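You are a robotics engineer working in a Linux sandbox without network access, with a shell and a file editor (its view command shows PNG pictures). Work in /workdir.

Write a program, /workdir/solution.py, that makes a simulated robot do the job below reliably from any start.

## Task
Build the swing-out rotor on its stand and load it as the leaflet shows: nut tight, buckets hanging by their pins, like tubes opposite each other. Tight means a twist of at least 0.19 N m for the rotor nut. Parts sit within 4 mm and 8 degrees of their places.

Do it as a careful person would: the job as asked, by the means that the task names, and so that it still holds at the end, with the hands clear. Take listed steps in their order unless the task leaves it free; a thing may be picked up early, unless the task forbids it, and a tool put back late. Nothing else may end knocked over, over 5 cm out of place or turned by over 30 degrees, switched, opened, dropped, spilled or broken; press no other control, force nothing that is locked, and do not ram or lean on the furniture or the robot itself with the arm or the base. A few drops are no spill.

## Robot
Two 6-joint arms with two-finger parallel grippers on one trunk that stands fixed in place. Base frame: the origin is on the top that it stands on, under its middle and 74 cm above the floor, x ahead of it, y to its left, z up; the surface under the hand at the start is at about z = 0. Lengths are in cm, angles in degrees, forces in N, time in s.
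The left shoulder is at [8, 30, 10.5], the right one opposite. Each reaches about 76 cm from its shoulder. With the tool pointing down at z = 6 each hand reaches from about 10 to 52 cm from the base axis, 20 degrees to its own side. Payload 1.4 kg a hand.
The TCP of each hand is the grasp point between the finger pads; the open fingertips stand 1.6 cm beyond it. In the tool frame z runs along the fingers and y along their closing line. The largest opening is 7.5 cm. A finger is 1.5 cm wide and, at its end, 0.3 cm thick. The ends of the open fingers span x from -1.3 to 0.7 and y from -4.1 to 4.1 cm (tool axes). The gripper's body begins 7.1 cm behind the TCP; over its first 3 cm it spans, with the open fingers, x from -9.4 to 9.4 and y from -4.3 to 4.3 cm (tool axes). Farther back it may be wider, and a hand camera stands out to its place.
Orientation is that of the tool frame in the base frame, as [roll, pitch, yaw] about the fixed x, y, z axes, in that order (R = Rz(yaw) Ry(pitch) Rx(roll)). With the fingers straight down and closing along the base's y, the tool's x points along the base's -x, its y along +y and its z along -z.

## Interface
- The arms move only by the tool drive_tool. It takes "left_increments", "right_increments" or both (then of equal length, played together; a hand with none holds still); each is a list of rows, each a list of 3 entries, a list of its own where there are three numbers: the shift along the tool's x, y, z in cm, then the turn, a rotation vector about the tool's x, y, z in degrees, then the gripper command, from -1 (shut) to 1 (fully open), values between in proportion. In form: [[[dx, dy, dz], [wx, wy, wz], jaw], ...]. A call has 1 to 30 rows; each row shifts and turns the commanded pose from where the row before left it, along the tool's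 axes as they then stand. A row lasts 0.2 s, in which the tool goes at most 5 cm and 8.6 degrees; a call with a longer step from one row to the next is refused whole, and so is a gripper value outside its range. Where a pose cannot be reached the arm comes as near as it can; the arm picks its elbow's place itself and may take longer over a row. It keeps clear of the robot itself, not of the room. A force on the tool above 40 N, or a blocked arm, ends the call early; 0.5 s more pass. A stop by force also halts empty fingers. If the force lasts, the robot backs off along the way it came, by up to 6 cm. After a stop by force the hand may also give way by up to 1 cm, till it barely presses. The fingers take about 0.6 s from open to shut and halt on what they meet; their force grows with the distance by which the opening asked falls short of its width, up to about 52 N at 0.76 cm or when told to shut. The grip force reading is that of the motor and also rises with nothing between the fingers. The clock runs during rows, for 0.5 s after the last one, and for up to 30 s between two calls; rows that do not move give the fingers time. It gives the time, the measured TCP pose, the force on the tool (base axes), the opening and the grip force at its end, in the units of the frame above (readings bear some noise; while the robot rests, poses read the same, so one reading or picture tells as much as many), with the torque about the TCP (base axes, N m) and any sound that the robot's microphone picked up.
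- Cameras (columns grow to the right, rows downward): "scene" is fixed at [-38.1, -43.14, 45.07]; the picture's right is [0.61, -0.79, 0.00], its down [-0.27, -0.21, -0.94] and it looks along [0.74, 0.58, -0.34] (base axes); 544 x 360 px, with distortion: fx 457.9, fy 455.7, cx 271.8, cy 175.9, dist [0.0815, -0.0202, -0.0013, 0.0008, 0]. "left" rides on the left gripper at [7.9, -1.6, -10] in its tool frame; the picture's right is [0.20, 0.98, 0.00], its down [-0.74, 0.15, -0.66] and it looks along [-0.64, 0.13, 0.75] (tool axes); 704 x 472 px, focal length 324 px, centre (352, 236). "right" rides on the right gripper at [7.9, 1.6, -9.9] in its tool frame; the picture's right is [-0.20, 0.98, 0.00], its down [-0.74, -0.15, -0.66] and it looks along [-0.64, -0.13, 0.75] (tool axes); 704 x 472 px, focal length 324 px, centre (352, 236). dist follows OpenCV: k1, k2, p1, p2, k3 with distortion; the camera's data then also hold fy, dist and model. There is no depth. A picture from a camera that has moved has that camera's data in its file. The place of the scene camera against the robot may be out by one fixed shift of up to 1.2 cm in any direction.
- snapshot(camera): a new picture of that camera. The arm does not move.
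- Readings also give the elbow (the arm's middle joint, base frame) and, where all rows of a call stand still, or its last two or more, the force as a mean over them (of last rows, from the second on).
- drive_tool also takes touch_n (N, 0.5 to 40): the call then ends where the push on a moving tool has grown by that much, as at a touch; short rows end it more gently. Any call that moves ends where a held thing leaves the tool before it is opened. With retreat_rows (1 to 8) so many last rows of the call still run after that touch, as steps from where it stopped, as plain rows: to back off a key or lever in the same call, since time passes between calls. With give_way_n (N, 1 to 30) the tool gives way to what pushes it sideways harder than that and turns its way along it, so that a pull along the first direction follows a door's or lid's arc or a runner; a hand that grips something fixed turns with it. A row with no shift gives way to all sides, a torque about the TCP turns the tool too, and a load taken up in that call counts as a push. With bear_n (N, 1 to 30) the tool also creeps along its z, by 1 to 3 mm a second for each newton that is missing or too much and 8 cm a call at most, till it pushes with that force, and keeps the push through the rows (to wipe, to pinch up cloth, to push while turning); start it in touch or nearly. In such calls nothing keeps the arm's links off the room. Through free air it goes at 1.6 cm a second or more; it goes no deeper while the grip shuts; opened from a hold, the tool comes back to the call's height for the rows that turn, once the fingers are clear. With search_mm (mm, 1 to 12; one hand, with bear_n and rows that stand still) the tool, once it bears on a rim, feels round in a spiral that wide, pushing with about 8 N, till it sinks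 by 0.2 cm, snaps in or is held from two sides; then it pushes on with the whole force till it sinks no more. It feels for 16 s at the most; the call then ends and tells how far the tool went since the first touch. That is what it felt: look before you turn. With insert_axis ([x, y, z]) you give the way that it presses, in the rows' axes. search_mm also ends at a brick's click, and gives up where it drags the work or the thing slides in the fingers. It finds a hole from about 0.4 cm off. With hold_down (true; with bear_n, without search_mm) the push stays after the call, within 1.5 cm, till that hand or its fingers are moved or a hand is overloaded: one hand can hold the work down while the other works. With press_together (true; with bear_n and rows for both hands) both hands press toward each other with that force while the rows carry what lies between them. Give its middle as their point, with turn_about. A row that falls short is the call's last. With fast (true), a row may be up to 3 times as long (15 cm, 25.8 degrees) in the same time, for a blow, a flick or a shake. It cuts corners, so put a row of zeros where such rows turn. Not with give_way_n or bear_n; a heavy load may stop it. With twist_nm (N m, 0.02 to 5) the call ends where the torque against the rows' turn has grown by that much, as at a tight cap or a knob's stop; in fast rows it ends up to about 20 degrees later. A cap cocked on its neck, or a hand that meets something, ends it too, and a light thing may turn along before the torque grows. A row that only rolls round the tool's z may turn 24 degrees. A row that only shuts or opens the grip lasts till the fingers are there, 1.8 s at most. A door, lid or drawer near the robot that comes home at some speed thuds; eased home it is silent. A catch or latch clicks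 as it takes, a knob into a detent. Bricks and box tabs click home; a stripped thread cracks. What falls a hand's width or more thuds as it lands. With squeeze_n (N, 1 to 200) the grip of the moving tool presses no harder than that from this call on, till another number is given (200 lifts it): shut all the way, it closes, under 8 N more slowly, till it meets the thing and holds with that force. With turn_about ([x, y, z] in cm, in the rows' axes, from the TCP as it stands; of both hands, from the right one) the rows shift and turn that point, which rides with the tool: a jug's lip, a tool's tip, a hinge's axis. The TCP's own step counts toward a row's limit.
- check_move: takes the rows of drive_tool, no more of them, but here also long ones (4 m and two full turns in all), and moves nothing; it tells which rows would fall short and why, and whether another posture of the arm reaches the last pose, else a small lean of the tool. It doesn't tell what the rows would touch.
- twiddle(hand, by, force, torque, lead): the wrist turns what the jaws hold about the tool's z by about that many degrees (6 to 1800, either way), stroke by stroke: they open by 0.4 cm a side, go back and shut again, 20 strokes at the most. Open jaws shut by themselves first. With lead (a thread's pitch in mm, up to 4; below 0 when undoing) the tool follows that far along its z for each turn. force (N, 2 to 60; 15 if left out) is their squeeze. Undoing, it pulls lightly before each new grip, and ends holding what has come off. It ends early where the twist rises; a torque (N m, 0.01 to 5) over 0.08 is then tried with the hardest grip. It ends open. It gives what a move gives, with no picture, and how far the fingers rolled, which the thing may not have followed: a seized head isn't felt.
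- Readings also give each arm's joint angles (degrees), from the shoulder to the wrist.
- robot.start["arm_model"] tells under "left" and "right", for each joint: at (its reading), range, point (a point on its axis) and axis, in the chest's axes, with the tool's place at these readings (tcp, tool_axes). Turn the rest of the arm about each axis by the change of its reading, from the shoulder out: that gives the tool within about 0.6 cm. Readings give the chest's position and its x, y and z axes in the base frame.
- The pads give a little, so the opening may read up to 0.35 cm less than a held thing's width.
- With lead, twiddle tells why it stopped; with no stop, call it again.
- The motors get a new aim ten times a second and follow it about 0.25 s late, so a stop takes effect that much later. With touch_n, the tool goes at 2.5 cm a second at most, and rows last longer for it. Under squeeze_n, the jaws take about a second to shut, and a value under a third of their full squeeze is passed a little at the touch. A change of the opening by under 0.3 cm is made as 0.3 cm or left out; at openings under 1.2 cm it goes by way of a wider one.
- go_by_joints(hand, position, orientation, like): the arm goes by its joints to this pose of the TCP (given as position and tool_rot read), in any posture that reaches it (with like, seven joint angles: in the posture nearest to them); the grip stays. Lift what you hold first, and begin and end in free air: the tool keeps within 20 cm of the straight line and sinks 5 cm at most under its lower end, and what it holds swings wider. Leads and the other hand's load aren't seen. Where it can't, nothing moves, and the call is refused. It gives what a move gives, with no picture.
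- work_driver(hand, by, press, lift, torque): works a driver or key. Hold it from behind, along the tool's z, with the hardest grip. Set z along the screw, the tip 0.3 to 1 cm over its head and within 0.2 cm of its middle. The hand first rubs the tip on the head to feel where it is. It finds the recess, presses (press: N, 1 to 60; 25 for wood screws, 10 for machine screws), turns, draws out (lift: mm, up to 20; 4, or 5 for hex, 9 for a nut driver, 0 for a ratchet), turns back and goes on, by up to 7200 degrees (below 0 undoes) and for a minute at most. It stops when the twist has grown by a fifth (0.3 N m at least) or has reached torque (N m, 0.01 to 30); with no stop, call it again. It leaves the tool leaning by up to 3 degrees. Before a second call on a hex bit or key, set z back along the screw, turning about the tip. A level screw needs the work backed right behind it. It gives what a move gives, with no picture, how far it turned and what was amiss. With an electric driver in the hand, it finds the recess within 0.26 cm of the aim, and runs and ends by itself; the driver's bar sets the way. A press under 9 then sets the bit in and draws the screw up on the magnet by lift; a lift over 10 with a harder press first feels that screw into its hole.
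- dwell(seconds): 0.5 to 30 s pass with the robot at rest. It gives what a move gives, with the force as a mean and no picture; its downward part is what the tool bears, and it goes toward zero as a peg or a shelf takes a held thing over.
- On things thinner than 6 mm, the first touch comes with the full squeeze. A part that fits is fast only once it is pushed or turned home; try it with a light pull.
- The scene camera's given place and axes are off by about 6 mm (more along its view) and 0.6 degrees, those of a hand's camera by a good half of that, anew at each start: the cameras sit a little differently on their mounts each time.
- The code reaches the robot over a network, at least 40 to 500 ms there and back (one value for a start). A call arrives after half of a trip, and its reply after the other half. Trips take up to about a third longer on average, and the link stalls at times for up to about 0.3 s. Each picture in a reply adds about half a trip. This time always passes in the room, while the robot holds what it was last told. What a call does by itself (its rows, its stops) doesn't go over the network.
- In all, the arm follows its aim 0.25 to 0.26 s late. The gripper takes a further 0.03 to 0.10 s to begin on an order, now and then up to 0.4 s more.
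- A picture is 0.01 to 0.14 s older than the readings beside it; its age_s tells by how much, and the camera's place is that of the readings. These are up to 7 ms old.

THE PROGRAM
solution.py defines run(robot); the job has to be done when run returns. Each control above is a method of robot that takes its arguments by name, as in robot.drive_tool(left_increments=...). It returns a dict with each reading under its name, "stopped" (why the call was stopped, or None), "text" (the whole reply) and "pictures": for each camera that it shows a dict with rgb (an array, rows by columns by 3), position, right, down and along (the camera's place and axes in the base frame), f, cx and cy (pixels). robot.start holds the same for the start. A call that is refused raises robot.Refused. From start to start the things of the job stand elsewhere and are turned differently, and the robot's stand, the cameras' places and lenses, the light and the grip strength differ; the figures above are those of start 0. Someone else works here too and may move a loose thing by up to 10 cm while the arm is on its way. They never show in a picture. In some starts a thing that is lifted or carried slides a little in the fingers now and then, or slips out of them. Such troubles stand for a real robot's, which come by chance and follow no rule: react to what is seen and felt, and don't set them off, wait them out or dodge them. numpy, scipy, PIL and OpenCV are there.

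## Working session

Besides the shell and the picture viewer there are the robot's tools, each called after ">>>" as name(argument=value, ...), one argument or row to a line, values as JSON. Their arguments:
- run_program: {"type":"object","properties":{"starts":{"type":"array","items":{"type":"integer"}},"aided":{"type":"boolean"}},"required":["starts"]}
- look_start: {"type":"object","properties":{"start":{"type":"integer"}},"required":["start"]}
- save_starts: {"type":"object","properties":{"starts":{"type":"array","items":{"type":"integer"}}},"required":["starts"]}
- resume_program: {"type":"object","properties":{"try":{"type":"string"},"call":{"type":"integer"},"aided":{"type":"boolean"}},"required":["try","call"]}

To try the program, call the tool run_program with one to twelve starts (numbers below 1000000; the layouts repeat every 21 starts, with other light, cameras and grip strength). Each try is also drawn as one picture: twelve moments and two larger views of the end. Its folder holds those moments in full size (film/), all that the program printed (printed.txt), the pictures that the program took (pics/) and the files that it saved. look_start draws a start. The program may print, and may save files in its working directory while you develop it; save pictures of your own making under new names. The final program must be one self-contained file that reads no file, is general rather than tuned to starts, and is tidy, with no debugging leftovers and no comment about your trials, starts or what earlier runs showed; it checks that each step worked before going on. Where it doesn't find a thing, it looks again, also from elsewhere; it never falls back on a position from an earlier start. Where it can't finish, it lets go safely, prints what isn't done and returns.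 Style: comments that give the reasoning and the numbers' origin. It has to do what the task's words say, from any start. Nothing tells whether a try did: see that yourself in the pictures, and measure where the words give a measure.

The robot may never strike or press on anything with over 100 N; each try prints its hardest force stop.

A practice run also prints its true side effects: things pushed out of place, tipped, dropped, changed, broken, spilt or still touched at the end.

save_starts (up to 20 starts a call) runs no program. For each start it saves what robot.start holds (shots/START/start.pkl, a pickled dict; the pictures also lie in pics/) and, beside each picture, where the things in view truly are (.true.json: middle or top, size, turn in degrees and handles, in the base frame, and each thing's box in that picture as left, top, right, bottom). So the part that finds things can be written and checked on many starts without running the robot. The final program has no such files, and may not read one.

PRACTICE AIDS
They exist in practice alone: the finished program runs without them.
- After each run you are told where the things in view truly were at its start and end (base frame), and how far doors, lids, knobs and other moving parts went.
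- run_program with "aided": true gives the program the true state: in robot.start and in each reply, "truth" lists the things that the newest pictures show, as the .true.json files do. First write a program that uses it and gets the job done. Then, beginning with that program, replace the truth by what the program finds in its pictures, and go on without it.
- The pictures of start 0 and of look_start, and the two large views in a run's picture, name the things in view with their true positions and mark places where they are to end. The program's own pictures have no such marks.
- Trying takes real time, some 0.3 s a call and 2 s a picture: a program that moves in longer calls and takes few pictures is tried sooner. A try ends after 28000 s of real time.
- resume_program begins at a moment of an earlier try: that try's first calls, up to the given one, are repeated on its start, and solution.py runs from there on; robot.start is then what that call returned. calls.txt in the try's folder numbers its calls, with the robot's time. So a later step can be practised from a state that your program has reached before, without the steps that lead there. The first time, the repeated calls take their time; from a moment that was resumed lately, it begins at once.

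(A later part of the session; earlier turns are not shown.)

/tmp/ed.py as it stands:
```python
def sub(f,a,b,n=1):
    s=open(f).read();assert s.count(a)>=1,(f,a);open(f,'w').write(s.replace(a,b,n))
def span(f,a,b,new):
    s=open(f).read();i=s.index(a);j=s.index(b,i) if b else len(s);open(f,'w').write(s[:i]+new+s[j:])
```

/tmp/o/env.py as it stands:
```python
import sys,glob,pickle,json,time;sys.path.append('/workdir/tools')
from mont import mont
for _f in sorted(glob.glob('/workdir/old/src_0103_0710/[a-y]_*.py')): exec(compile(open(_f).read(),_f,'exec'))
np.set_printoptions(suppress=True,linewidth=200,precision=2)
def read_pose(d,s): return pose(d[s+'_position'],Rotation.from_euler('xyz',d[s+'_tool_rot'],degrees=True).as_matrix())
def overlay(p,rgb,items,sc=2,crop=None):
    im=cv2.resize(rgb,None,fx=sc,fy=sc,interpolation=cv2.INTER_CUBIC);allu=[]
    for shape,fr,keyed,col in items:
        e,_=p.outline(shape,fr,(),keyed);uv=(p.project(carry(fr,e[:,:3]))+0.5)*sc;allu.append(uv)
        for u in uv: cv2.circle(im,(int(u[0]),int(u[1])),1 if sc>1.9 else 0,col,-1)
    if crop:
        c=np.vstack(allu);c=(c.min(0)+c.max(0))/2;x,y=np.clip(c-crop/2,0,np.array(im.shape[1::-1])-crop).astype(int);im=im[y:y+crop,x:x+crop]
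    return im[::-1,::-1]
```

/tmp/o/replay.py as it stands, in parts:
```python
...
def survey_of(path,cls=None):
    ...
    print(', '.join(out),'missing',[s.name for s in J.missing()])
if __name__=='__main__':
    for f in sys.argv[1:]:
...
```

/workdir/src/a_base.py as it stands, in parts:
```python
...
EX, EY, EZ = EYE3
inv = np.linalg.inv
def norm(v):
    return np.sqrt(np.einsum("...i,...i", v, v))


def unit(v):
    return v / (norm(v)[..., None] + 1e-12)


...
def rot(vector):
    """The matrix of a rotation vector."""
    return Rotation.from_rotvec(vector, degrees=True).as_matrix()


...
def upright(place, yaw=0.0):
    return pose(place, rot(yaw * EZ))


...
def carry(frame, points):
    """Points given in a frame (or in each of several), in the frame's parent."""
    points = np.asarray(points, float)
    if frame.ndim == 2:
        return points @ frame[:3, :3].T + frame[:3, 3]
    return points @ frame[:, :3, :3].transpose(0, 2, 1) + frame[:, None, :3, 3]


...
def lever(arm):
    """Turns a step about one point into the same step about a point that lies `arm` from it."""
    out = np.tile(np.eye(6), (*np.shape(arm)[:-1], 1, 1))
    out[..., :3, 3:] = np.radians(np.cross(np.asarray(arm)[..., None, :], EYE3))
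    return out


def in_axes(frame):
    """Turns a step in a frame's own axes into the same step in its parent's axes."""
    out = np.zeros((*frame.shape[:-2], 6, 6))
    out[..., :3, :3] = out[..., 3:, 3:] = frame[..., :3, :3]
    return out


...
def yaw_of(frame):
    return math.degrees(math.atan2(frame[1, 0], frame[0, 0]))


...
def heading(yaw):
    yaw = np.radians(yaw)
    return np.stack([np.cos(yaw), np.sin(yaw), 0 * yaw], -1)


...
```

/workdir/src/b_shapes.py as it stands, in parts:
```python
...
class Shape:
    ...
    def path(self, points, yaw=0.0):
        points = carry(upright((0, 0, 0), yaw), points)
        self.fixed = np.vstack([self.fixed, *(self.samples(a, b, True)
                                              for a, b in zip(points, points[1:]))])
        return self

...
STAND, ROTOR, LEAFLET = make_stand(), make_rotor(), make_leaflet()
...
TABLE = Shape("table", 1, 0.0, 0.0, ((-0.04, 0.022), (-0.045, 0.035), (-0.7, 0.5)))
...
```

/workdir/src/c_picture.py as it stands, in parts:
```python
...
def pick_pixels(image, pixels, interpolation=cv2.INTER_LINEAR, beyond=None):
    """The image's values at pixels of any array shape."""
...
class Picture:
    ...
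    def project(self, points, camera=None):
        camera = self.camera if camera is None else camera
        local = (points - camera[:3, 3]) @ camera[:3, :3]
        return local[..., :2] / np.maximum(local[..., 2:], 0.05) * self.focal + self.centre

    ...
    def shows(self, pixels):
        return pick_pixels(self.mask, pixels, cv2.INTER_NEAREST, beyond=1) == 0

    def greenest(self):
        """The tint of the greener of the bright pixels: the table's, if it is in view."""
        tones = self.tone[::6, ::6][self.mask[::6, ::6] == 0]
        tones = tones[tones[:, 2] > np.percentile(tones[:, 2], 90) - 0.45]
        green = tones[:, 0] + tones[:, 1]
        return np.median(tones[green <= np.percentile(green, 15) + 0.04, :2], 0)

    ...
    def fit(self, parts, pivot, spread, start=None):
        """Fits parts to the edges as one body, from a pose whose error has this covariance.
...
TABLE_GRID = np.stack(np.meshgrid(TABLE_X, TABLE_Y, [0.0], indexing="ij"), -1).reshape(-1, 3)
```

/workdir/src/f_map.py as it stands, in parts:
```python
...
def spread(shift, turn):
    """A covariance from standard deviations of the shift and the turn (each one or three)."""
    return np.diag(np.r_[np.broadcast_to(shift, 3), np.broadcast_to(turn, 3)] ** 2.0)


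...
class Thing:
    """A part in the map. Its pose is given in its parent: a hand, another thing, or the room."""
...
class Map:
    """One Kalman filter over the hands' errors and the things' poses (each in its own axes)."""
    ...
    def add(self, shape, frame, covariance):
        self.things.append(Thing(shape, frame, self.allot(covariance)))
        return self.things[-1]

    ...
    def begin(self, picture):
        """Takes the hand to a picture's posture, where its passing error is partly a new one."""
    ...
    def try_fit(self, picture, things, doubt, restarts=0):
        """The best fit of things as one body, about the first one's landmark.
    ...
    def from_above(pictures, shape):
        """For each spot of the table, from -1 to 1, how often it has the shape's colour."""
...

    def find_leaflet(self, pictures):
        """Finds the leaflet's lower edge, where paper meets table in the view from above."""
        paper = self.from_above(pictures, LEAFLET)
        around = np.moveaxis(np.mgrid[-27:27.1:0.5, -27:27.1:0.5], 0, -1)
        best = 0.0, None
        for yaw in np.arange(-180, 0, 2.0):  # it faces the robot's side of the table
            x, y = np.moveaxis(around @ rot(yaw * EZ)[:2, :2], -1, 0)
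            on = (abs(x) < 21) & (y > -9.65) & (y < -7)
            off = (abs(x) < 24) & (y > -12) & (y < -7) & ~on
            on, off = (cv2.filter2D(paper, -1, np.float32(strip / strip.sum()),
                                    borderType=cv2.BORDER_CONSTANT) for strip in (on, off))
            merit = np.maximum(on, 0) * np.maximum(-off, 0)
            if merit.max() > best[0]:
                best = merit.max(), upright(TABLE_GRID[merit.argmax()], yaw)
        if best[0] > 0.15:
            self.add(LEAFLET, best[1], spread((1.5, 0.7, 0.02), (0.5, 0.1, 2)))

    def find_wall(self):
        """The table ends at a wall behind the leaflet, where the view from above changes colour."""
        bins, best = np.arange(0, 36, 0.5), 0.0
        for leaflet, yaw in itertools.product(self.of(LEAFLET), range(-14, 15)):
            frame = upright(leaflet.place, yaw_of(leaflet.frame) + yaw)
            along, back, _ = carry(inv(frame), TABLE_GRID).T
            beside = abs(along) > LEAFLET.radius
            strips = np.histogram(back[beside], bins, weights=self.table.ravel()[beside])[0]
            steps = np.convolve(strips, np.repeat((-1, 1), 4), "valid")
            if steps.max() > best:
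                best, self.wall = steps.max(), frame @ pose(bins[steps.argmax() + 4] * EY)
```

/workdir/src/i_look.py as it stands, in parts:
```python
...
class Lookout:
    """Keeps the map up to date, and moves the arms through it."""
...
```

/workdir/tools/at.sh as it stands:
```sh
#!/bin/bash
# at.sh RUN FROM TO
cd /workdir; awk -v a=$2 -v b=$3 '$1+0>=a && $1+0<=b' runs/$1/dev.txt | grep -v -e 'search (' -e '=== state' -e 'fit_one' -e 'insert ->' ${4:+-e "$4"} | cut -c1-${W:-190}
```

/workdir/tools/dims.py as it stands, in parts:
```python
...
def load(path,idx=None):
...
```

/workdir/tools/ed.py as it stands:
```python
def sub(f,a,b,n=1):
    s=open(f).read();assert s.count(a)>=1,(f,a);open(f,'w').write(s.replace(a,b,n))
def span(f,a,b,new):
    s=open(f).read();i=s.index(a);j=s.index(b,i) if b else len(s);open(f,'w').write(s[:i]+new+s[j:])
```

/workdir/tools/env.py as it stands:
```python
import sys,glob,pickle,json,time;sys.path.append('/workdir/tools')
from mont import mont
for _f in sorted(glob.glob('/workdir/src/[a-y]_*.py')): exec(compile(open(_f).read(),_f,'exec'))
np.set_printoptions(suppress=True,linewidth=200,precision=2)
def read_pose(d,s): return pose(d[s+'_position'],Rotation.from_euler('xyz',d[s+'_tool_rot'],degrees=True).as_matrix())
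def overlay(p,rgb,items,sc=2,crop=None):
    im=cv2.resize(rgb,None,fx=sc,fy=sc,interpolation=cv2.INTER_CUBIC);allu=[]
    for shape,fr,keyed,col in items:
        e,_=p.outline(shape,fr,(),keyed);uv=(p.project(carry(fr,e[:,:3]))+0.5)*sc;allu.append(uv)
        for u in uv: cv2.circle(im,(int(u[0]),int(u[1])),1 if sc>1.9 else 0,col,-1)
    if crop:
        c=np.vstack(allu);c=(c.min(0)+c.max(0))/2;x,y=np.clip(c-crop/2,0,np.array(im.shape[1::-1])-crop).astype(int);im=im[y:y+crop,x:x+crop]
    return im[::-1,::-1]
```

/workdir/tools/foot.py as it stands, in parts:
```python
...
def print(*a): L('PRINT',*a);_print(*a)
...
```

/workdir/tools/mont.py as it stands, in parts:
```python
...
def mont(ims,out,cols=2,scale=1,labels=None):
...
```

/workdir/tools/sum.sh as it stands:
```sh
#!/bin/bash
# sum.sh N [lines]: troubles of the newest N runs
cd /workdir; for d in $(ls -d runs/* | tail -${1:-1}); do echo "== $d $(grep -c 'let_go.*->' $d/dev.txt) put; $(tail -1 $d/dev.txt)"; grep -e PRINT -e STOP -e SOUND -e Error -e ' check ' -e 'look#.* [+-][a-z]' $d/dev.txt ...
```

>>> run_program(
  starts=[55,56,57,58,59,60],
)

```text
start 55: the program ran to its end; ended at 2068 s after 861 calls; force stops 0; side effects: none; picture: runs/031_start55/film.png
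truly, at the start (base frame, cm): rotor stand middle [36.8, 11.1, 6.3], turned -173.0 degrees; rotor middle [24.9, 31.8, 1.3], turned -92.0 degrees; thick washer middle [51.0, 3.5, 0.4], turned -105.0 degrees; swing bucket middle [8.8, 49.9, 4.0], turned -64.0 degrees; tube sleeve middle [13.8, -14.2, 4.3], turned 133.0 degrees; swing bucket middle [42.1, 60.1, 4.0], turned 137.0 degrees; tube sleeve middle [55.6, -18.9, 4.3], turned -68.0 degrees; red tube middle [44.2, -15.7, 6.6], turned -71.0 degrees; swing bucket middle [41.0, 43.7, 4.0], turned -100.0 degrees; tube sleeve middle [12.2, -1.8, 4.3], turned 99.0 degrees; yellow tube middle [41.2, -7.4, 6.6], turned -71.0 degrees; swing bucket middle [49.6, 27.0, 4.0], turned 7.0 degrees; tube sleeve middle [34.0, -24.5, 4.3], turned -38.0 degrees; red tube middle [42.7, -11.6, 6.6], turned -71.0 degrees; rotor nut middle [22.4, -1.4, 0.9], turned -26.0 degrees; tube holder middle [42.0, -9.5, 3.5], turned -71.0 degrees
truly, at the end (base frame, cm): rotor stand middle [36.8, 11.1, 6.3], turned -173.0 degrees; rotor middle [36.8, 11.1, 9.1], turned -176.0 degrees; thick washer middle [36.7, 11.1, 10.8], turned -59.0 degrees; swing bucket middle [43.1, 11.5, 6.7], turned -176.0 degrees; tube sleeve middle [37.4, 4.7, 7.8], turned 160.0 degrees; yellow tube middle [43.0, 11.6, 10.1], turned -52.0 degrees; swing bucket middle [30.4, 10.8, 6.7], turned 4.0 degrees; tube sleeve middle [30.5, 10.7, 7.8], turned -25.0 degrees; red tube middle [36.5, 17.5, 10.1], turned -46.0 degrees; swing bucket middle [37.3, 4.7, 6.7], turned 94.0 degrees; tube sleeve middle [43.1, 11.5, 7.8], turned 150.0 degrees; yellow tube middle [30.5, 10.8, 10.1], turned -54.0 degrees; tube sleeve middle [36.5, 17.5, 7.8], turned -5.0 degrees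; red tube middle [37.5, 4.7, 10.1], turned -50.0 degrees; rotor nut middle [36.8, 11.1, 12.1], turned 8.0 degrees
the yellow tube does not go into its place
The rotor is built and loaded.

start 56: the program ran to its end; ended at 2262 s after 1165 calls; force stops 0; side effects: none; picture: runs/031_start56/film.png
truly, at the start (base frame, cm): rotor stand middle [28.2, 28.4, 6.3], turned 149.0 degrees; collar middle [33.3, 10.8, 0.6], turned 157.0 degrees; rotor middle [21.8, 47.4, 1.3], turned -179.0 degrees; thick washer middle [13.1, -4.8, 0.4], turned -169.0 degrees; swing bucket middle [12.7, 60.7, 4.0], turned 139.0 degrees; tube sleeve middle [46.9, -17.9, 4.3], turned 67.0 degrees; yellow tube middle [40.3, 4.6, 6.6], turned -91.0 degrees; swing bucket middle [36.0, 61.2, 4.0], turned 23.0 degrees; tube sleeve middle [27.1, 5.4, 4.3], turned 73.0 degrees; red tube middle [40.0, -8.6, 6.6], turned -91.0 degrees; swing bucket middle [51.1, 64.5, 4.0], turned 54.0 degrees; tube sleeve middle [42.6, 20.8, 4.3], turned 88.0 degrees; yellow tube middle [40.2, 0.2, 6.6], turned -91.0 degrees; swing bucket middle [43.3, 41.5, 4.0], turned -1.0 degrees; tube sleeve middle [19.0, 14.0, 4.3], turned 32.0 degrees; red tube middle [40.1, -4.2, 6.6], turned -91.0 degrees
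truly, at the end (base frame, cm): rotor stand middle [28.2, 28.4, 6.3], turned 149.0 degrees; rotor middle [28.2, 28.4, 9.1], turned 149.0 degrees; thick washer middle [28.2, 28.4, 10.8], turned -108.0 degrees; swing bucket middle [33.7, 25.1, 6.7], turned -31.0 degrees; tube sleeve middle [22.8, 31.7, 7.8], turned -151.0 degrees; yellow tube middle [33.7, 25.0, 10.1], turned -33.0 degrees; swing bucket middle [25.0, 22.9, 6.7], turned 59.0 degrees; tube sleeve middle [31.4, 33.8, 7.8], turned 130.0 degrees; red tube middle [25.1, 22.9, 10.1], turned -52.0 degrees; swing bucket middle [22.7, 31.7, 6.7], turned -31.0 degrees; tube sleeve middle [25.1, 22.9, 7.8], turned 89.0 degrees; yellow tube middle [22.9, 31.6, 10.1], turned -37.0 degrees; swing bucket middle [31.5, 33.8, 6.7], turned 59.0 degrees; tube sleeve middle [33.7, 25.1, 7.8], turned 58.0 degrees; red tube middle [31.4, 33.7, 10.1], turned -6.0 degrees; rotor nut middle [28.2, 28.4, 12.1], turned -111.0 degrees
the pins of the bucket are not seen
the bucket has slipped out of the fingers
the yellow tube does not go into its place
the yellow tube does not go into its place
the yellow tube does not go into its place
the yellow tube does not go into its place
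The rotor is built and loaded.

start 57: the program ran to its end; ended at 2475 s after 1215 calls; force stops 0; side effects: none; picture: runs/031_start57/film.png
truly, at the start (base frame, cm): rotor stand middle [40.2, 14.9, 6.3], turned -41.0 degrees; collar middle [7.7, 12.5, 0.6], turned -28.0 degrees; rotor middle [27.8, 39.2, 1.3], turned -99.0 degrees; thick washer middle [21.6, -1.4, 0.4], turned -33.0 degrees; swing bucket middle [11.8, 48.5, 4.0], turned -1.0 degrees; tube sleeve middle [21.8, -14.1, 4.3], turned -115.0 degrees; yellow tube middle [43.9, -3.6, 6.6], turned -92.0 degrees; swing bucket middle [37.8, 58.6, 4.0], turned -33.0 degrees; red tube middle [43.5, -16.8, 6.6], turned -92.0 degrees; swing bucket middle [46.9, 53.7, 4.0], turned 95.0 degrees; tube sleeve middle [26.9, 12.9, 4.3], turned 69.0 degrees; yellow tube middle [43.8, -8.0, 6.6], turned -92.0 degrees; swing bucket middle [48.6, 41.5, 4.0], turned 39.0 degrees; tube sleeve middle [26.3, 5.5, 4.3], turned -171.0 degrees; red tube middle [43.6, -12.4, 6.6], turned -92.0 degrees; rotor nut middle [14.6, -3.9, 0.9], turned -99.0 degrees
truly, at the end (base frame, cm): rotor stand middle [40.2, 15.0, 6.3], turned -41.0 degrees; rotor middle [40.2, 15.0, 9.1], turned -132.0 degrees; thick washer middle [40.2, 15.0, 10.8], turned 9.0 degrees; swing bucket middle [44.9, 10.7, 6.7], turned -42.0 degrees; tube sleeve middle [35.6, 19.3, 7.8], turned -75.0 degrees; yellow tube middle [44.8, 10.8, 10.1], turned -56.0 degrees; swing bucket middle [44.6, 19.6, 6.7], turned -133.0 degrees; tube sleeve middle [44.9, 10.7, 7.8], turned -61.0 degrees; red tube middle [36.0, 10.1, 10.1], turned -69.0 degrees; swing bucket middle [35.5, 19.3, 6.7], turned -43.0 degrees; tube sleeve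 middle [44.7, 19.6, 7.8], turned 78.0 degrees; yellow tube middle [35.6, 19.2, 10.1], turned -135.0 degrees; swing bucket middle [36.0, 10.2, 6.7], turned 47.0 degrees; tube sleeve middle [36.0, 10.2, 7.8], turned -159.0 degrees; red tube middle [44.7, 19.7, 10.1], turned -36.0 degrees; rotor nut middle [40.2, 15.0, 12.1], turned -34.0 degrees
the right arm was stopped: out of reach
the red tube does not go into its place
the yellow tube does not go into its place
the yellow tube does not go into its place
the yellow tube does not go into its place
the yellow tube does not go into its place
the yellow tube does not go into its place
the yellow tube does not go into its place
the yellow tube has slid too far in the fingers
The rotor is built and loaded.

start 58: the program ran to its end; ended at 2008 s after 1012 calls; force stops 0; side effects: none; picture: runs/031_start58/film.png
truly, at the start (base frame, cm): rotor stand middle [36.9, 15.0, 6.3], turned 83.0 degrees; collar middle [18.0, 33.2, 0.6], turned 171.0 degrees; rotor middle [32.1, 41.8, 1.3], turned -88.0 degrees; thick washer middle [16.9, 10.4, 0.4], turned 18.0 degrees; swing bucket middle [12.6, 48.6, 4.0], turned -13.0 degrees; tube sleeve middle [55.8, -7.5, 4.3], turned 71.0 degrees; yellow tube middle [34.8, -7.5, 6.6], turned -55.0 degrees; swing bucket middle [24.8, 57.0, 4.0], turned 51.0 degrees; tube sleeve middle [21.4, -23.6, 4.3], turned -158.0 degrees; red tube middle [42.4, -18.3, 6.6], turned -55.0 degrees; swing bucket middle [54.7, 48.5, 4.0], turned 10.0 degrees; tube sleeve middle [20.5, 21.2, 4.3], turned -162.0 degrees; yellow tube middle [37.3, -11.1, 6.6], turned -55.0 degrees; swing bucket middle [45.7, 35.6, 4.0], turned 14.0 degrees; tube sleeve middle [48.8,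 3.6, 4.3], turned 145.0 degrees; red tube middle [39.9, -14.7, 6.6], turned -55.0 degrees
truly, at the end (base frame, cm): rotor stand middle [36.9, 15.0, 6.3], turned 82.0 degrees; rotor middle [36.9, 15.0, 9.1], turned -101.0 degrees; thick washer middle [37.0, 14.9, 10.8], turned 54.0 degrees; swing bucket middle [43.2, 13.8, 6.7], turned 169.0 degrees; tube sleeve middle [30.7, 16.1, 7.8], turned 120.0 degrees; yellow tube middle [43.4, 13.7, 10.0], turned -30.0 degrees; swing bucket middle [35.8, 8.7, 6.7], turned -101.0 degrees; tube sleeve middle [38.3, 21.2, 7.8], turned -115.0 degrees; red tube middle [38.2, 21.2, 10.1], turned -25.0 degrees; swing bucket middle [30.7, 16.1, 6.7], turned -11.0 degrees; tube sleeve middle [43.3, 13.7, 7.8], turned 168.0 degrees; yellow tube middle [30.8, 16.1, 10.1], turned -30.0 degrees; swing bucket middle [38.2, 21.2, 6.7], turned -100.0 degrees; tube sleeve middle [35.8, 8.7, 7.8], turned 146.0 degrees; red tube middle [35.8, 8.8, 10.1], turned -33.0 degrees; rotor nut middle [36.9, 15.0, 12.1], turned -55.0 degrees
the sleeve does not go into its place
the yellow tube does not go into its place
The rotor is built and loaded.

start 59: the program ran to its end; ended at 198 s after 79 calls; force stops 0; side effects: none; picture: runs/031_start59/film.png
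truly, at the start (base frame, cm): rotor stand middle [34.0, 14.0, 6.3], turned 105.0 degrees; collar middle [22.3, 27.6, 0.6], turned -160.0 degrees; rotor middle [27.0, 41.0, 1.3], turned -91.0 degrees; swing bucket middle [15.4, 58.3, 4.0], turned 137.0 degrees; tube sleeve middle [15.6, 6.4, 4.3], turned -157.0 degrees; yellow tube middle [33.9, 1.9, 6.6], turned -81.0 degrees; swing bucket middle [32.5, 61.9, 4.0], turned -161.0 degrees; tube sleeve middle [33.0, -19.2, 4.3], turned -67.0 degrees; red tube middle [36.0, -11.1, 6.6], turned -81.0 degrees; swing bucket middle [40.8, 52.1, 4.0], turned -54.0 degrees; tube sleeve middle [19.4, -19.0, 4.3], turned 121.0 degrees; yellow tube middle [34.6, -2.4, 6.6], turned -81.0 degrees; swing bucket middle [45.3, 27.8, 4.0], turned -89.0 degrees; tube sleeve middle [46.0, -3.5, 4.3], turned 176.0 degrees; red tube middle [35.3, -6.8, 6.6], turned -81.0 degrees; rotor nut middle [11.4, -0.5, 0.9], turned 50.0 degrees
truly, at the end (base frame, cm): rotor stand middle [34.0, 14.0, 6.3], turned 105.0 degrees; collar middle [22.3, 27.6, 0.6], turned -160.0 degrees; rotor middle [27.0, 41.0, 1.3], turned -91.0 degrees; swing bucket middle [15.4, 58.3, 4.0], turned 137.0 degrees; tube sleeve middle [15.6, 6.4, 4.3], turned -157.0 degrees; yellow tube middle [33.9, 1.9, 6.6], turned -81.0 degrees; swing bucket middle [32.5, 61.9, 4.0], turned -161.0 degrees; tube sleeve middle [33.0, -19.2, 4.3], turned -67.0 degrees; red tube middle [36.0, -11.1, 6.6], turned -81.0 degrees; swing bucket middle [40.8, 52.1, 4.0], turned -54.0 degrees; swing bucket middle [45.3, 27.8, 4.0], turned -89.0 degrees; tube sleeve middle [46.0, -3.5, 4.3], turned 176.0 degrees; rotor nut middle [11.4, -0.5, 0.9], turned 50.0 degrees
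Given up: the stand is not found. Not done: 1 x collar, 1 x rotor, 1 x washer, 1 x nut, 4 x bucket, 4 x sleeve, 2 x red tube, 2 x yellow tube, tightening the nut.

start 60: the program ran to its end; ended at 1612 s after 829 calls; force stops 0; side effects: none; picture: runs/031_start60/film.png
truly, at the start (base frame, cm): rotor stand middle [30.1, 21.3, 6.3], turned -84.0 degrees; collar middle [16.6, 13.4, 0.6], turned 54.0 degrees; rotor middle [25.2, 42.4, 1.3], turned -34.0 degrees; thick washer middle [44.3, 15.6, 0.4], turned -65.0 degrees; swing bucket middle [10.2, 60.4, 4.0], turned -133.0 degrees; tube sleeve middle [48.0, 24.9, 4.3], turned 171.0 degrees; yellow tube middle [36.0, -6.0, 6.6], turned -75.0 degrees; swing bucket middle [24.2, 59.3, 4.0], turned -4.0 degrees; tube sleeve middle [41.7, 3.7, 4.3], turned -158.0 degrees; red tube middle [39.5, -18.8, 6.6], turned -75.0 degrees; swing bucket middle [51.4, 49.3, 4.0], turned -154.0 degrees; tube sleeve middle [33.8, 7.0, 4.3], turned 86.0 degrees; yellow tube middle [37.2, -10.3, 6.6], turned -75.0 degrees; swing bucket middle [46.0, 32.7, 4.0], turned -11.0 degrees; tube sleeve middle [10.7, -10.9, 4.3], turned 171.0 degrees; red tube middle [38.3, -14.5, 6.6], turned -75.0 degrees
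truly, at the end (base frame, cm): rotor stand middle [30.1, 21.3, 6.3], turned -84.0 degrees; rotor middle [30.1, 21.4, 9.1], turned -85.0 degrees; thick washer middle [30.1, 21.4, 10.8], turned -79.0 degrees; swing bucket middle [36.5, 21.9, 6.7], turned -175.0 degrees; tube sleeve middle [29.7, 27.8, 7.8], turned -176.0 degrees; yellow tube middle [36.6, 22.0, 10.0], turned -36.0 degrees; swing bucket middle [30.8, 15.0, 6.7], turned -85.0 degrees; tube sleeve middle [23.8, 20.9, 7.8], turned -152.0 degrees; red tube middle [29.7, 27.8, 10.1], turned -35.0 degrees; swing bucket middle [23.8, 20.9, 6.7], turned -175.0 degrees; tube sleeve middle [36.6, 22.0, 7.8], turned 114.0 degrees; yellow tube middle [23.9, 21.0, 10.1], turned -49.0 degrees; swing bucket middle [29.7, 27.8, 6.7], turned -85.0 degrees; tube sleeve middle [30.8, 14.9, 7.8], turned -138.0 degrees; red tube middle [30.9, 14.9, 10.1], turned -42.0 degrees; rotor nut middle [30.1, 21.3, 12.1], turned 24.0 degrees
the red tube does not go into its place
The rotor is built and loaded.
```

```bash
cd /workdir && tools/sum.sh 6 8; head -c 1500 runs/031_start59/dev.txt
```

```text
== runs/031_start55 16 put;  861  cpu 169 pics 217
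 61 look#26 l +washer[51.5 3.2 0. ]
 833 the yellow tube does not go into its place
 858 The rotor is built and loaded.
== runs/031_start56 20 put; 1165  cpu 245 pics 308
 190 check nut[27.9 28.8 12.1] -> 
 482 the pins of the bucket are not seen
 494 STOP stopped in row 6 (left hand): the held thing left the tool [0.02, 0.02, -0.02] [1.7, 2.6, 1.4] gap 1.94 []
 494 the bucket has slipped out of the fingers
 498 look#105 l +bucket[39.6 61.2 1.8]
 704 look#165 l -red tube[39.3 -2.8 0. ] +red tube[40.7 -4. 0.6]
 949 the yellow tube does not go into its place
 995 the yellow tube does not go into its place
== runs/031_start57 19 put; 1215  cpu 239 pics 331
 731 STOP out of reach [-0.08, 0.04, 0.0] [2.0, 3.5, 1.9] gap 2.13 ["right hand out of reach, approached as far as the arm can: row 3 (row 3: the arm can't take that pose
 731 the right arm was stopped: out of reach
 767 the red tube does not go into its place
 823 check red tube[36.9 10.2 4. ] -> 
 881 the yellow tube does not go into its place
 935 the yellow tube does not go into its place
 989 the yellow tube does not go into its place
1067 the yellow tube does not go into its place
== runs/031_start58 16 put; 1012  cpu 181 pics 251
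 48 look#21 l +collar[18.2 33.3 -0. ]
 683 the sleeve does not go into its place
 984 the yellow tube does not go into its place
1009 The rotor is built and loaded.
== runs/031_start59 0 put;   79  cpu 49 pics 34
 40 look#18 r +sleeve[ 34.5 -19.2 1.5]
 48 look#22 r -sleeve[ 34.6 -19.2 1.5]
 74 Given up: the stand is not found. Not done: 1 x collar, 1 x rotor, 1 x washer, 1 x nut, 4 x bucket, 4 x sleeve, 2 x red tube, 2 x yellow tube, tightening the nut.
== runs/031_start60 16 put;  829  cpu 165 pics 215
 687 the red tube does not go into its place
 826 The rotor is built and loaded.
  34  survey ->   42.7s
  34  leaflet[53.5  4.5  0. ]/-3y-4 bucket[41.2 53.3 -0. ]/3 bucket[46.3 28.7 -0. ]/3 rotor[27.2 41.6  0. ]/6y-0 collar[22.9 27.9 -0. ]/6 sleeve[ 34.5 -19.2   0. ]/5 sleeve[16.5  6.4  0. ]/5 red tube[36.8 -6.6  0.7]/8 nut[12.4 -0.7 -0. ]/5 sleeve[ 20.8 -19.2   0. ]/5 bucket[15.1 58.9 -0. ]/4 bucket[32.5 63.1 -0. ]/3 red tube[ 37.6 -10.8   0.7]/6 washer[ 27.4 -17.    0. ]/4 ['stand', 'sleeve', 'yellow tube']
  34  [array([ 0.3,  0.3, -0.4, -1.8,  3.3,  5.6]), array([0.5, 0.3, 0.4, 1.7, 0.7, 0.1])]
  36   look#16 r  
  38   look#17 r  
  40   look#18 r   +sleeve[ 34.5 -19.2   1.5]
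  42   look#19 r  
  44   look#20 r  
  46   look#21 r  
  48   look#22 r  sle q0.05 s0.95 x0 -sleeve[ 34.6 -19.2   1.5]
  50   look#23 r  
  52   look#24 r  
  54   look#25 r  
  57   look#26 r  
  60   look#27 r  
  62   look#28 r  
  64   look#29 r  
  66   look#30 r  
  69   look#31 r  
  72   look#32 r  
  74   look#33 r  
  74  search .. -> False  6.2s
  74  PRINT Given up: the stand is not found. Not done: 1 x collar, 1 x rotor, 1 x washer, 1 x nut, 4 x bucket, 4 x sleeve, 2 x red tube, 2 x yellow tube, tightening the nut.
  76  recover ->  
  78  recover ->  
  79  recover ->  
  79  recover ->  
  79  cpu 49 pics 34
```

```bash
cd /workdir && cat > /tmp/t.py <<'E'
exec(open('/workdir/tools/replay.py').read().split("if __name__")[0])
J,pics,th=survey_of(sys.argv[1]+'/log.pkl')
pickle.dump([(p.hand.side,p.rgb,p.camera) for p in pics],open('/tmp/p59.pkl','wb'))
fr=upright((34.8,14.3,0))
for k,p in enumerate(pics):
    J.world.begin(p)
    px=p.project(carry(fr,STAND.inside));s=p.shows(px)
    print(k,p.hand.side,p.greenest().round(3),p.table_tone.round(3),s.sum(),np.median(pick_pixels(p.tone,px)[s]-p.table_tone,0) if s.any() else '')
mont([pics[k].rgb[::-1,::-1] for k in (0,1,7,8,9,10)],'/workdir/pics/a.png',cols=3,scale=0.6)
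E
python3 /tmp/t.py runs/031_start59
```

```text
0 left [-0.03 -0.12] [-0.03 -0.11  5.07] 18 [-0.04  0.13 -0.81]
1 left [-0.03 -0.11] [-0.03 -0.11  5.06] 20 [-0.03  0.1  -1.13]
2 left [-0.02 -0.11] [-0.03 -0.11  5.06] 17 [-0.05  0.12 -0.96]
3 left [-0.03 -0.11] [-0.03 -0.11  5.13] 10 [-0.03  0.13 -0.87]
4 left [-0.03 -0.11] [-0.03 -0.11  5.09] 0 
5 left [-0.03 -0.11] [-0.03 -0.11  5.1 ] 0 
6 left [-0.03 -0.11] [-0.03 -0.11  5.03] 0 
7 right [-0.02 -0.1 ] [-0.02 -0.1   5.14] 0 
8 right [-0.02 -0.1 ] [-0.02 -0.1   5.01] 4 [ 0.04  0.03 -0.46]
9 right [-0.02 -0.1 ] [-0.02 -0.1   5.04] 2 [-0.02  0.07 -0.75]
10 right [-0.02 -0.1 ] [-0.02 -0.1   5.08] 16 [-0.03  0.11 -0.9 ]
11 right [-0.02 -0.1 ] [-0.02 -0.1   5.16] 0 
12 right [-0.02 -0.1 ] [-0.02 -0.1   5.19] 0 
13 right [-0.02 -0.1 ] [-0.02 -0.1   5.15] 0 
14 right [-0.02 -0.11] [-0.02 -0.1   5.08] 19 [-0.03  0.11 -0.89]
15 right [-0.02 -0.1 ] [-0.02 -0.1   5.08] 24 [-0.06  0.13 -0.89]
```

View /workdir/pics/a.png

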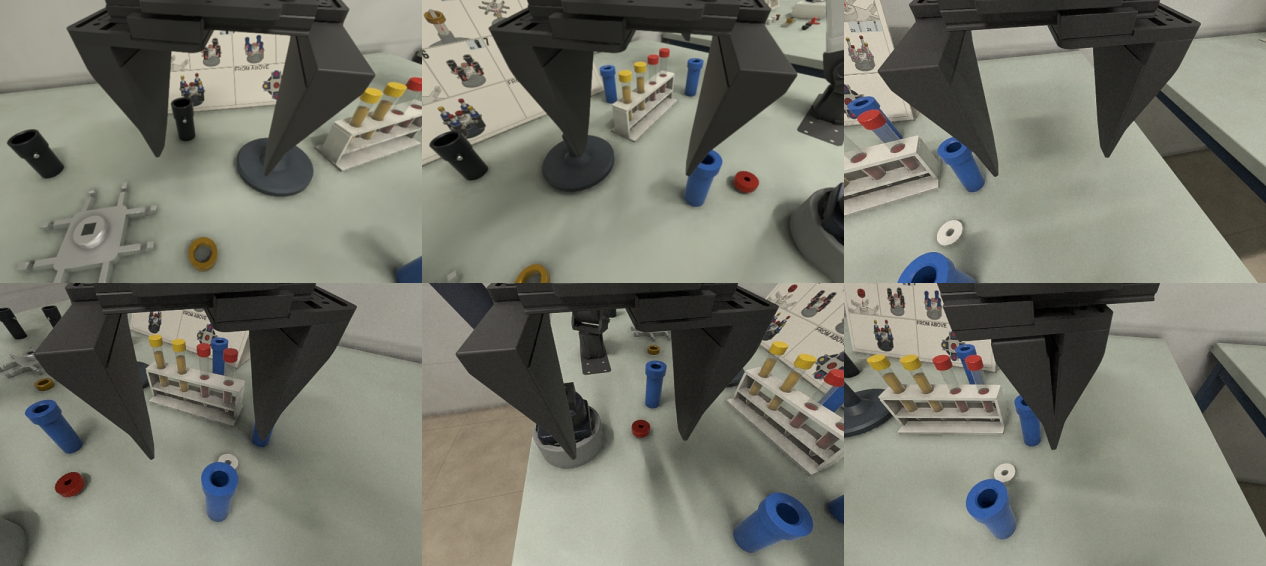

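```bash
cd /workdir && cat > /tmp/lf.py <<'E'
# cache: near-ring pictures after learning the errors
exec(open('/workdir/tools/replay.py').read().split("if __name__")[0])
class Done(Exception): pass
def fl(self,pics): raise Done(self,pics)
Map.find_leaflet=fl;_m=Lookout.map_from
Lookout.map_from=lambda s,p:_m(s,p[:13])
for f in sys.argv[1:]:
    try: survey_of(f+'/log.pkl')
    except Done as e:
        w,pics=e.args
        pickle.dump(([h.errors for h in w.hands],w.cover,[p.camera for p in pics],[h.eye.table_tint for h in w.hands]),open('/tmp/lf_%s.pkl'%f.split('/')[1],'wb'))
E
python3 /tmp/lf.py runs/030_start49 runs/030_start5[01] runs/026_start[1-6] runs/021_start0 runs/031_start5[5-7] & python3 /tmp/lf.py runs/031_start5[89] runs/031_start60 runs/030_start5[234] runs/015_start3[3-9] runs/015_start40; wait
cat > /tmp/lf2.py <<'E'
exec(open('/workdir/tools/replay.py').read().split("if __name__")[0])
def prepared(f):
    def mf(s,pics):
        er,cov,cams,tints=pickle.load(open('/tmp/lf_%s.pkl'%f,'rb'));s.world=Map(s.arms);s.world.cover=cov
        for h,e,t in zip(s.arms,er,tints): h.errors=e;h.eye.table_tint=t
        for p in pics[:13]: s.world.begin(p)
    Lookout.map_from=mf;J,pics,_=survey_of('runs/'+f+'/log.pkl');return J,pics[:13]
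if __name__=='__main__':
  ims=[]
  for f in sorted(glob.glob('/tmp/lf_*.pkl'))[-12:]:
    J,pics=prepared(f[8:-4]);m=J.world.from_above(pics,LEAFLET)
    im=np.dstack([((m+1)*127).astype(np.uint8)]*3)[::-1,::-1].copy();cv2.putText(im,f[-6:-4],(5,20),0,0.7,(255,255,0),2);ims.append(im)
  mont(ims,'/workdir/pics/a.png',cols=4,scale=1.2)
E
python3 /tmp/lf2.py
```

```text
(no output)
```

View /workdir/pics/a.png

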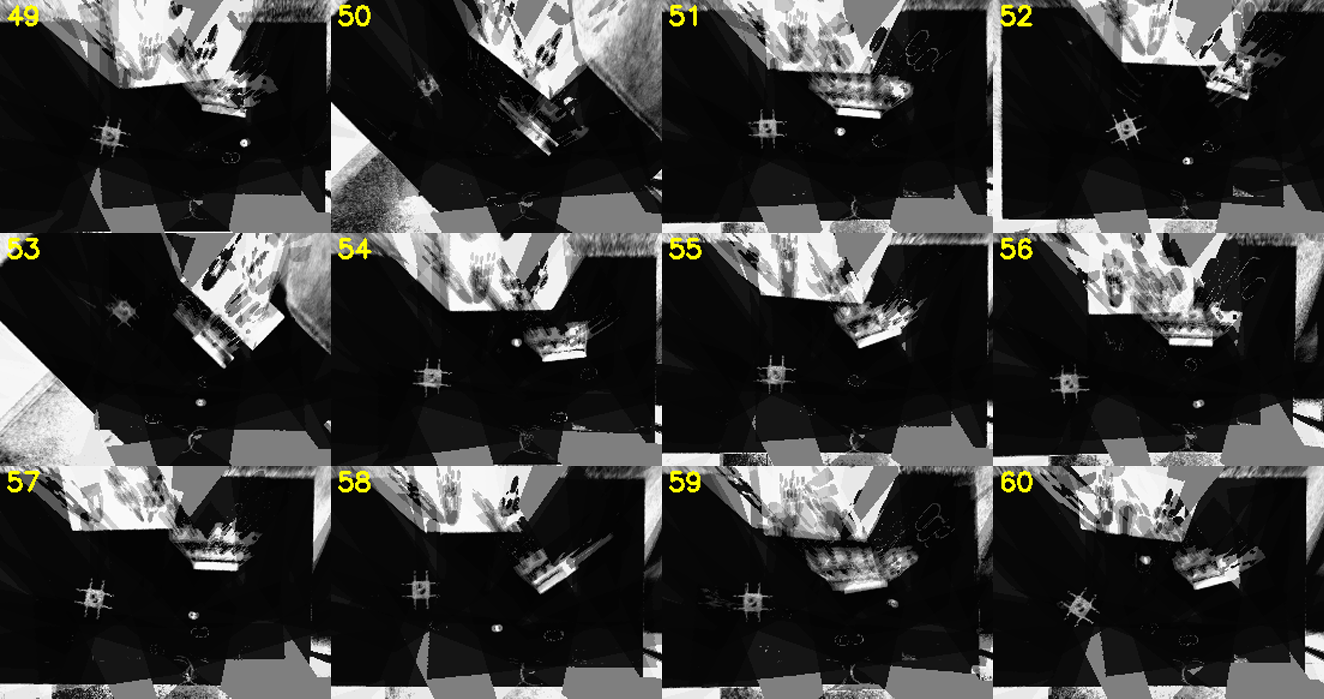

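```bash
cd /workdir && cat > /tmp/lf3.py <<'E'
import os
exec(open('/tmp/lf2.py').read().split("if __name__=='__main__':\n  ims")[0])
if not os.path.exists('/tmp/lfmaps.pkl'):
    D={}
    for f in sorted(glob.glob('/tmp/lf_*.pkl')):
        J,pics=prepared(f[8:-4]);D[f[8:-4]]=(J.world.from_above(pics,LEAFLET),J.world.from_above(pics,TABLE))
    pickle.dump(D,open('/tmp/lfmaps.pkl','wb'))
D=pickle.load(open('/tmp/lfmaps.pkl','rb'))
around=np.moveaxis(np.mgrid[-27:27.1:0.5,-27:27.1:0.5],0,-1)
for k,(paper,table) in D.items():
    M=[];yaws=np.arange(-180,0,2.0)
    hidden=np.clip(-table*2.5-1.3,-1,1)
    for yaw in yaws:
        x,y=np.moveaxis(around@rot(yaw*EZ)[:2,:2],-1,0)
        def mean(im,strip): return cv2.filter2D(im,-1,np.float32(strip/strip.sum()),borderType=cv2.BORDER_REPLICATE).ravel()
        under=(abs(x)<21)&(y>-9.65)&(y<0)
        rim=(abs(x)<24)&(y>-12)&(y<-5)&~under
        m=mean(hidden,under&(y<-7))-mean(hidden,rim)+(mean(paper,under)-mean(paper,rim))
        M.append(m*(unit(TABLE_GRID)@heading(yaw+90)>0.5))
    M=np.array(M);i,j=np.unravel_index(M.argmax(),M.shape)
    far=(norm(TABLE_GRID-TABLE_GRID[j])>12)[None]|(abs(yaws-yaws[i])>25)[:,None]
    d=pickle.load(open('tools/tab/tab%d.pkl'%(int(k.split('start')[1])%21),'rb'));lf=[t for t in d[list(d)[1]] if t[0]=='leaflet'][0][1]
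    print(k[-7:],'%.2f rival %.2f'%(M.max(),M[far].max()),carry(inv(lf),TABLE_GRID[j])[:2].round(1),round(yaws[i]-yaw_of(lf)),end=' | ')
E
python3 /tmp/lf3.py
```

```text
start33 2.66 rival 2.22 [ 1.1 -0.1] 0 | start34 2.67 rival 2.07 [-0.5  0.5] -2 | start35 2.15 rival 2.01 [-0.1  0.2] 1 | start36 2.90 rival 2.08 [-1.6 -0.2] -1 | start37 2.76 rival 2.22 [-0.8  0.1] -1 | start38 2.48 rival 2.00 [-0.8 -0.1] -1 | start39 2.60 rival 1.82 [-0.5  0. ] 0 | start40 2.47 rival 1.86 [ 0.3 -0.4] 1 | _start0 3.10 rival 2.08 [ 0.4 -0. ] 1 | _start1 2.37 rival 1.94 [ 0.  -0.2] 0 | _start2 2.69 rival 2.09 [0.1 0.4] -2 | _start3 2.87 rival 2.12 [-0.4 -0.4] 0 | _start4 2.12 rival 1.71 [-2.2 -0.4] -2 | _start5 2.86 rival 2.14 [-1.2 -0.5] 1 | _start6 2.89 rival 2.05 [0.2 0.1] 0 | start49 2.42 rival 1.98 [-2.2 -0.2] 0 | start50 3.13 rival 2.14 [0.6 0.5] 1 | start51 2.56 rival 1.80 [-0.5 -0.2] 0 | start52 2.71 rival 2.13 [-1.5  0.4] 0 | start53 2.79 rival 1.90 [-0.2 -0.5] 0 | start54 2.70 rival 1.99 [ 0.1 -0.1] -2 | start55 2.75 rival 2.11 [ 0.  -0.5] 0 | start56 2.17 rival 2.12 [0.9 0.7] 1 | start57 2.89 rival 2.06 [-1.1  0.3] -1 | start58 2.78 rival 2.16 [-0.8  0.1] -1 | start59 1.80 rival 1.78 [ 7.1 12.8] 65 | start60 2.51 rival 1.76 [-0.5  0. ] 0 | 
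```

```bash
cd /workdir && python3 - <<'E'
exec(open('/workdir/tools/ed.py').read())
F='src/f_map.py'
span(F,'    def find_leaflet(','    def find_wall','''    def find_leaflet(self, pictures):
        """Finds the leaflet: seen from above it is paper-coloured, and hides the table from all."""
        def mean(image, area):
            return cv2.filter2D(image, -1, np.float32(area / area.sum())).ravel()

        def agreement(frame):
            """How well its edges show; a wrong place matches the lower one at most."""
            leaflet, to_base = Thing(LEAFLET, frame, None), lever(LEAFLET.landmark) @ in_axes(frame)
            fits = [self.try_fit(each, [leaflet], to_base @ doubt @ to_base.T) for each in pictures]
            return sum((fit.merit - 0.4) * fit.share for fit in fits if fit)

        doubt = spread((1.5, 0.7, 0.1), (0.5, 0.2, 2))
        paper = self.from_above(pictures, LEAFLET)
        hidden = np.clip(-2.5 * self.from_above(pictures, TABLE) - 1.3, -1, 1)
        around = np.moveaxis(np.mgrid[-27:27.1:0.5, -27:27.1:0.5], 0, -1)
        yaws, merits, frames = np.arange(-180, 0, 2.0), [], []
        for yaw in yaws:
            x, y = np.moveaxis(around @ rot(yaw * EZ)[:2, :2], -1, 0)
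            under = (abs(x) < 21) & (y > -9.65) & (y < 0)
            rim = (abs(x) < 24) & (y > -12) & (y < -5) & ~under
            faces_robot = unit(TABLE_GRID) @ heading(yaw + 90) > 0.6
            merits.append(faces_robot * (mean(hidden, under & (y < -7)) + mean(paper, under)
                                         - mean(hidden + paper, rim)))
        merits = np.array(merits)
        for _ in range(6):
            yaw, spot = np.unravel_index(merits.argmax(), merits.shape)
            frames.append(upright(TABLE_GRID[spot], yaws[yaw]))
            merits[np.ix_(abs(yaws - yaws[yaw]) < 20, norm(TABLE_GRID - TABLE_GRID[spot]) < 12)] = 0
        frame = max(frames, key=agreement)
        if agreement(frame) > 0:
            self.add(LEAFLET, frame, doubt)

''')
E
cat > /tmp/lf4.py <<'E'
exec(open('/tmp/lf2.py').read().split("if __name__=='__main__':\n  ims")[0])
import builtins
def max(*a,key=None):
    if key and key.__name__=='agreement': print(np.round([key(f) for f in a[0]],1),end='')
    return builtins.max(*a,key=key)
for f in sorted(glob.glob('/tmp/lf_*.pkl'))[int(sys.argv[1])::2]:
    k=f[8:-4];J,pics=prepared(k);print(k[-7:],end='');J.world.find_leaflet(pics)
    d=pickle.load(open('tools/tab/tab%d.pkl'%(int(k.split('start')[1])%21),'rb'));lf=[t for t in d[list(d)[1]] if t[0]=='leaflet'][0][1]
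    print([(carry(inv(lf),t.place)[:2].round(1).tolist(),round(yaw_of(t.frame)-yaw_of(lf))) for t in J.world.things])
E
python3 /tmp/lf4.py 0 > /tmp/a.txt 2>&1 & python3 /tmp/lf4.py 1; wait; cat /tmp/a.txt
```

```text
start34[ 1.   0.3  0.1 -0.6  0.4 -0.4][([-0.5, 0.5], -2)]
start36[ 1.2  0.8  0.5 -0.6 -0.9 -0.3][([-1.6, -0.2], -1)]
start38[ 0.7  0.3  0.4  0.3 -0.1 -0.5][([-0.8, -0.1], -1)]
start40[ 1.2  0.6  0.4 -0.2 -1.1 -0.3][([0.3, -0.4], 1)]
_start1[ 0.9  0.1 -0.  -0.8 -0.5 -0.9][([0.0, -0.2], 0)]
_start3[ 1.1  0.5  0.2  0.2 -0.3 -0.5][([-0.4, -0.4], 0)]
_start5[ 1.2  0.7  0.4 -0.4 -0.5 -1. ][([-1.2, -0.5], 1)]
start49[0.7 0.4 0.6 0.3 0.1 0.4][([-2.2, -0.2], 0)]
start51[ 1.3  0.4  0.  -0.  -0.2 -0.8][([-0.5, -0.2], 0)]
start53[ 0.2 -0.3 -0.3 -0.2 -0.7  0.5][([-88.6, -47.7], 88)]
start55[ 1.1  0.5  0.1  0.5 -0.4 -0.4][([0.0, -0.5], 0)]
start57[ 1.2  0.9  0.6 -0.6 -1.7 -0.2][([-1.1, 0.3], -1)]
start59[ 0.1 -0.2  0.2  0.4 -1.1 -1.2][([-10.9, 2.9], -7)]
start33[ 1.1  0.3  0.7  0.4 -0.  -0.3][([1.1, -0.1], 0)]
start35[ 0.7 -0.2  0.7  0.4  0.3  0.7][([73.0, -18.4], -91)]
start37[ 0.7  0.5  0.4 -0.5 -0.7 -0.1][([-0.8, 0.1], -1)]
start39[ 0.5  0.2  0.1 -0.6 -0.6 -0.2][([-0.5, 0.0], 0)]
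_start0[ 1.1  0.5  0.7 -0.4 -0.7 -0.7][([0.4, -0.0], 1)]
_start2[ 0.7  0.5  0.1  0.2 -0.  -1. ][([0.1, 0.4], -2)]
_start4[ 0.5  0.2 -0.9  0.1 -0.2 -0.8][([-2.2, -0.4], -2)]
_start6[ 1.3  0.7  0.5 -0.2 -0.5 -0.7][([0.2, 0.1], 0)]
start50[ 1.3  0.7  0.8 -0.6  0.9 -0.5][([0.6, 0.5], 1)]
start52[ 0.8  0.6  0.5 -0.5 -0.2 -0.4][([-1.5, 0.4], 0)]
start54[ 1.1  0.6  0.1  0.2 -0.3  0.3][([0.1, -0.1], -2)]
start56[ 0.5  0.5  0.1  0.3 -0.7  0.5][([74.2, -6.5], -91)]
start58[ 0.9  0.6  0.7 -0.3 -0.4 -0.7][([-0.8, 0.1], -1)]
start60[ 0.4  0.2  0.1 -0.5 -0.5 -0.1][([-0.5, 0.0], 0)]
```

```bash
cd /workdir && W=150 tools/at.sh 031_start55 775 850 arrive | sed 's/ twist.*//; s/ aim-read.*//'
```

```text
 775   look#189 l T???T red q0.90 s0.49 x9
 780   lower -> True rel [-0.17  0.09  0.11] tilt 0.4
 781   look#190 l TTTTT *buc q0.86 s0.38 x5 | sle q0.88 s0.34 x58 | *sle q0.90 s0.34 x12 | red q0.86 s0.35 x18 | *red q0.88 s0.34 x1
 784   look#191 l TT?TT sle q0.63 s0.51 x80 | *sle q0.87 s0.52 x22 | red q0.78 s0.68 x4
 784  let_go L seat(sleeve [36.8 17.3  4.2]) ->  
 784  plan yellow tube[41.9 -7.8  0.6] seat(sleeve [30.8 10.4  4.1]) -> (3.46,L,(3,8),seat(sleeve [30.8 10.4  4.1])) 
 786   look#192 l T yel q0.86 s0.68 x13 | *yel q0.89 s0.68 x2
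 788   look#193 l T yel q0.94 s0.69 x7
 791   look#194 l T yel q0.85 s0.70 x4 | *yel q0.91 s0.69 x1
 793  pick L yellow tube[41.7 -8.1  9.2] (3,8) -> True gap 2.14 posture [-47.  51.  21.  -5.  38.]
 795     look#195 l T?TTT yel q0.75 s0.66 x13 | *yel q0.82 s0.66 x1 | *buc q0.95 s0.42 x8 | *red q0.86 s0.68 x4
 795    sight ->  rel [-4.64  3.52  9.87] tilt 1.7
 797     look#196 l T??TT yel q0.72 s0.67 x17 | *yel q0.78 s0.67 x3
 797    sight ->  rel [-0.45  0.48  9.37] tilt 0.7
 797   bring -> seat(sleeve [30.7 10.4  4.1]) posture [-38.  30.  25.   1.  35.]
 799    look#197 l T??TT yel q0.63 s0.67 x5 | *yel q0.75 s0.67 x0
 799   sight ->  rel [0.06 0.05 8.2 ] tilt 0.6
 800   lower -> True rel [0.03 0.1  7.32] tilt 0.5
 802   lower -> True rel [0.07 0.05 6.03] tilt 0.4
 803   look#198 l TT?TT sle q0.86 s0.43 x3 | yel q0.70 s0.48 x22 | *yel q0.83 s0.50 x1
 808   lower -> True rel [-0.05  0.03  0.11] tilt 0.3
 809   look#199 l TTTTT sle q0.72 s0.40 x6 | yel q0.70 s0.35 x28 | *yel q0.94 s0.34 x6
 811    look#200 l T??TT yel q0.65 s0.64 x9 | *yel q0.74 s0.65 x4
 811   sight ->  rel [-0.35  0.27  8.43] tilt 1.1
 813    look#201 l T??TT yel q0.75 s0.66 x14
 813   sight ->  rel [-0.08  0.07  8.35] tilt 0.2
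 814   lower -> True rel [-0.03  0.11  7.25] tilt 0.1
 815   lower -> True rel [-0.06  0.15  5.98] tilt 0.1
 816   look#202 l TT?TT sle q0.64 s0.37 x41 | *sle q0.81 s0.36 x8 | yel q0.70 s0.49 x21 | *yel q0.83 s0.49 x4
 818    look#203 l T??TT yel q0.58 s0.64 x6 | *yel q0.81 s0.66 x7
 818   sight ->  rel [-0.09 -0.01  8.38] tilt 2.6
 820    look#204 l T??TT yel q0.75 s0.67 x4
 820   sight ->  rel [ 0.07 -0.1   8.22] tilt 0.5
 822    look#205 l T??TT yel q0.77 s0.67 x1
 822   sight ->  rel [-0.09  0.05  8.52] tilt 0.3
 823   lower -> True rel [-0.01 -0.03  7.1 ] tilt 0.1
 824   lower -> True rel [ 0.05 -0.    6.06] tilt 0.1
 825   look#206 l TT?TT sle q0.79 s0.42 x5 | yel q0.84 s0.52 x1
 830   lower -> True rel [ 0.   -0.01  0.15] tilt 0.1
 831   look#207 l TTTTT sle q0.77 s0.41 x1 | yel q0.70 s0.34 x21 | *yel q0.97 s0.34 x9
 833    look#208 l T??TT yel q0.68 s0.65 x8 | *yel q0.75 s0.68 x7
 833   sight ->  rel [ 0.01 -0.06  8.33] tilt 1.3
 833  insert L seat(sleeve [31.  10.5  4.1]) !! the yellow tube does not go into its place
 833  PRINT the yellow tube does not go into its place
 835  recover ->  
 837     look#209 l TT?TT yel q0.71 s0.66 x10 | *yel q0.81 s0.67 x1 | sle q0.82 s0.34 x9
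 837    sight ->  rel [-2.39  1.88  9.34] tilt 0.9
 839     look#210 l T??TT yel q0.74 s0.66 x0
 839    sight ->  rel [-0.29  0.14  9.09] tilt 0.1
 839   bring -> seat(sleeve [31.  10.5  4.1]) posture [-38.  31.  25.   3.  35.]
 842    look#211 l T??TT yel q0.79 s0.67 x0
 842   sight ->  rel [-0.02 -0.04  8.34] tilt 0.1
 843   lower -> True rel [ 0.07 -0.07  7.27] tilt 0.0
 844   lower -> True rel [ 0.03 -0.02  5.96] tilt 0.1
 845   look#212 l TT?TT sle q0.83 s0.41 x8 | yel q0.78 s0.51 x6
 850   lower -> True rel [ 0.06 -0.08  0.08] tilt 0.1
```

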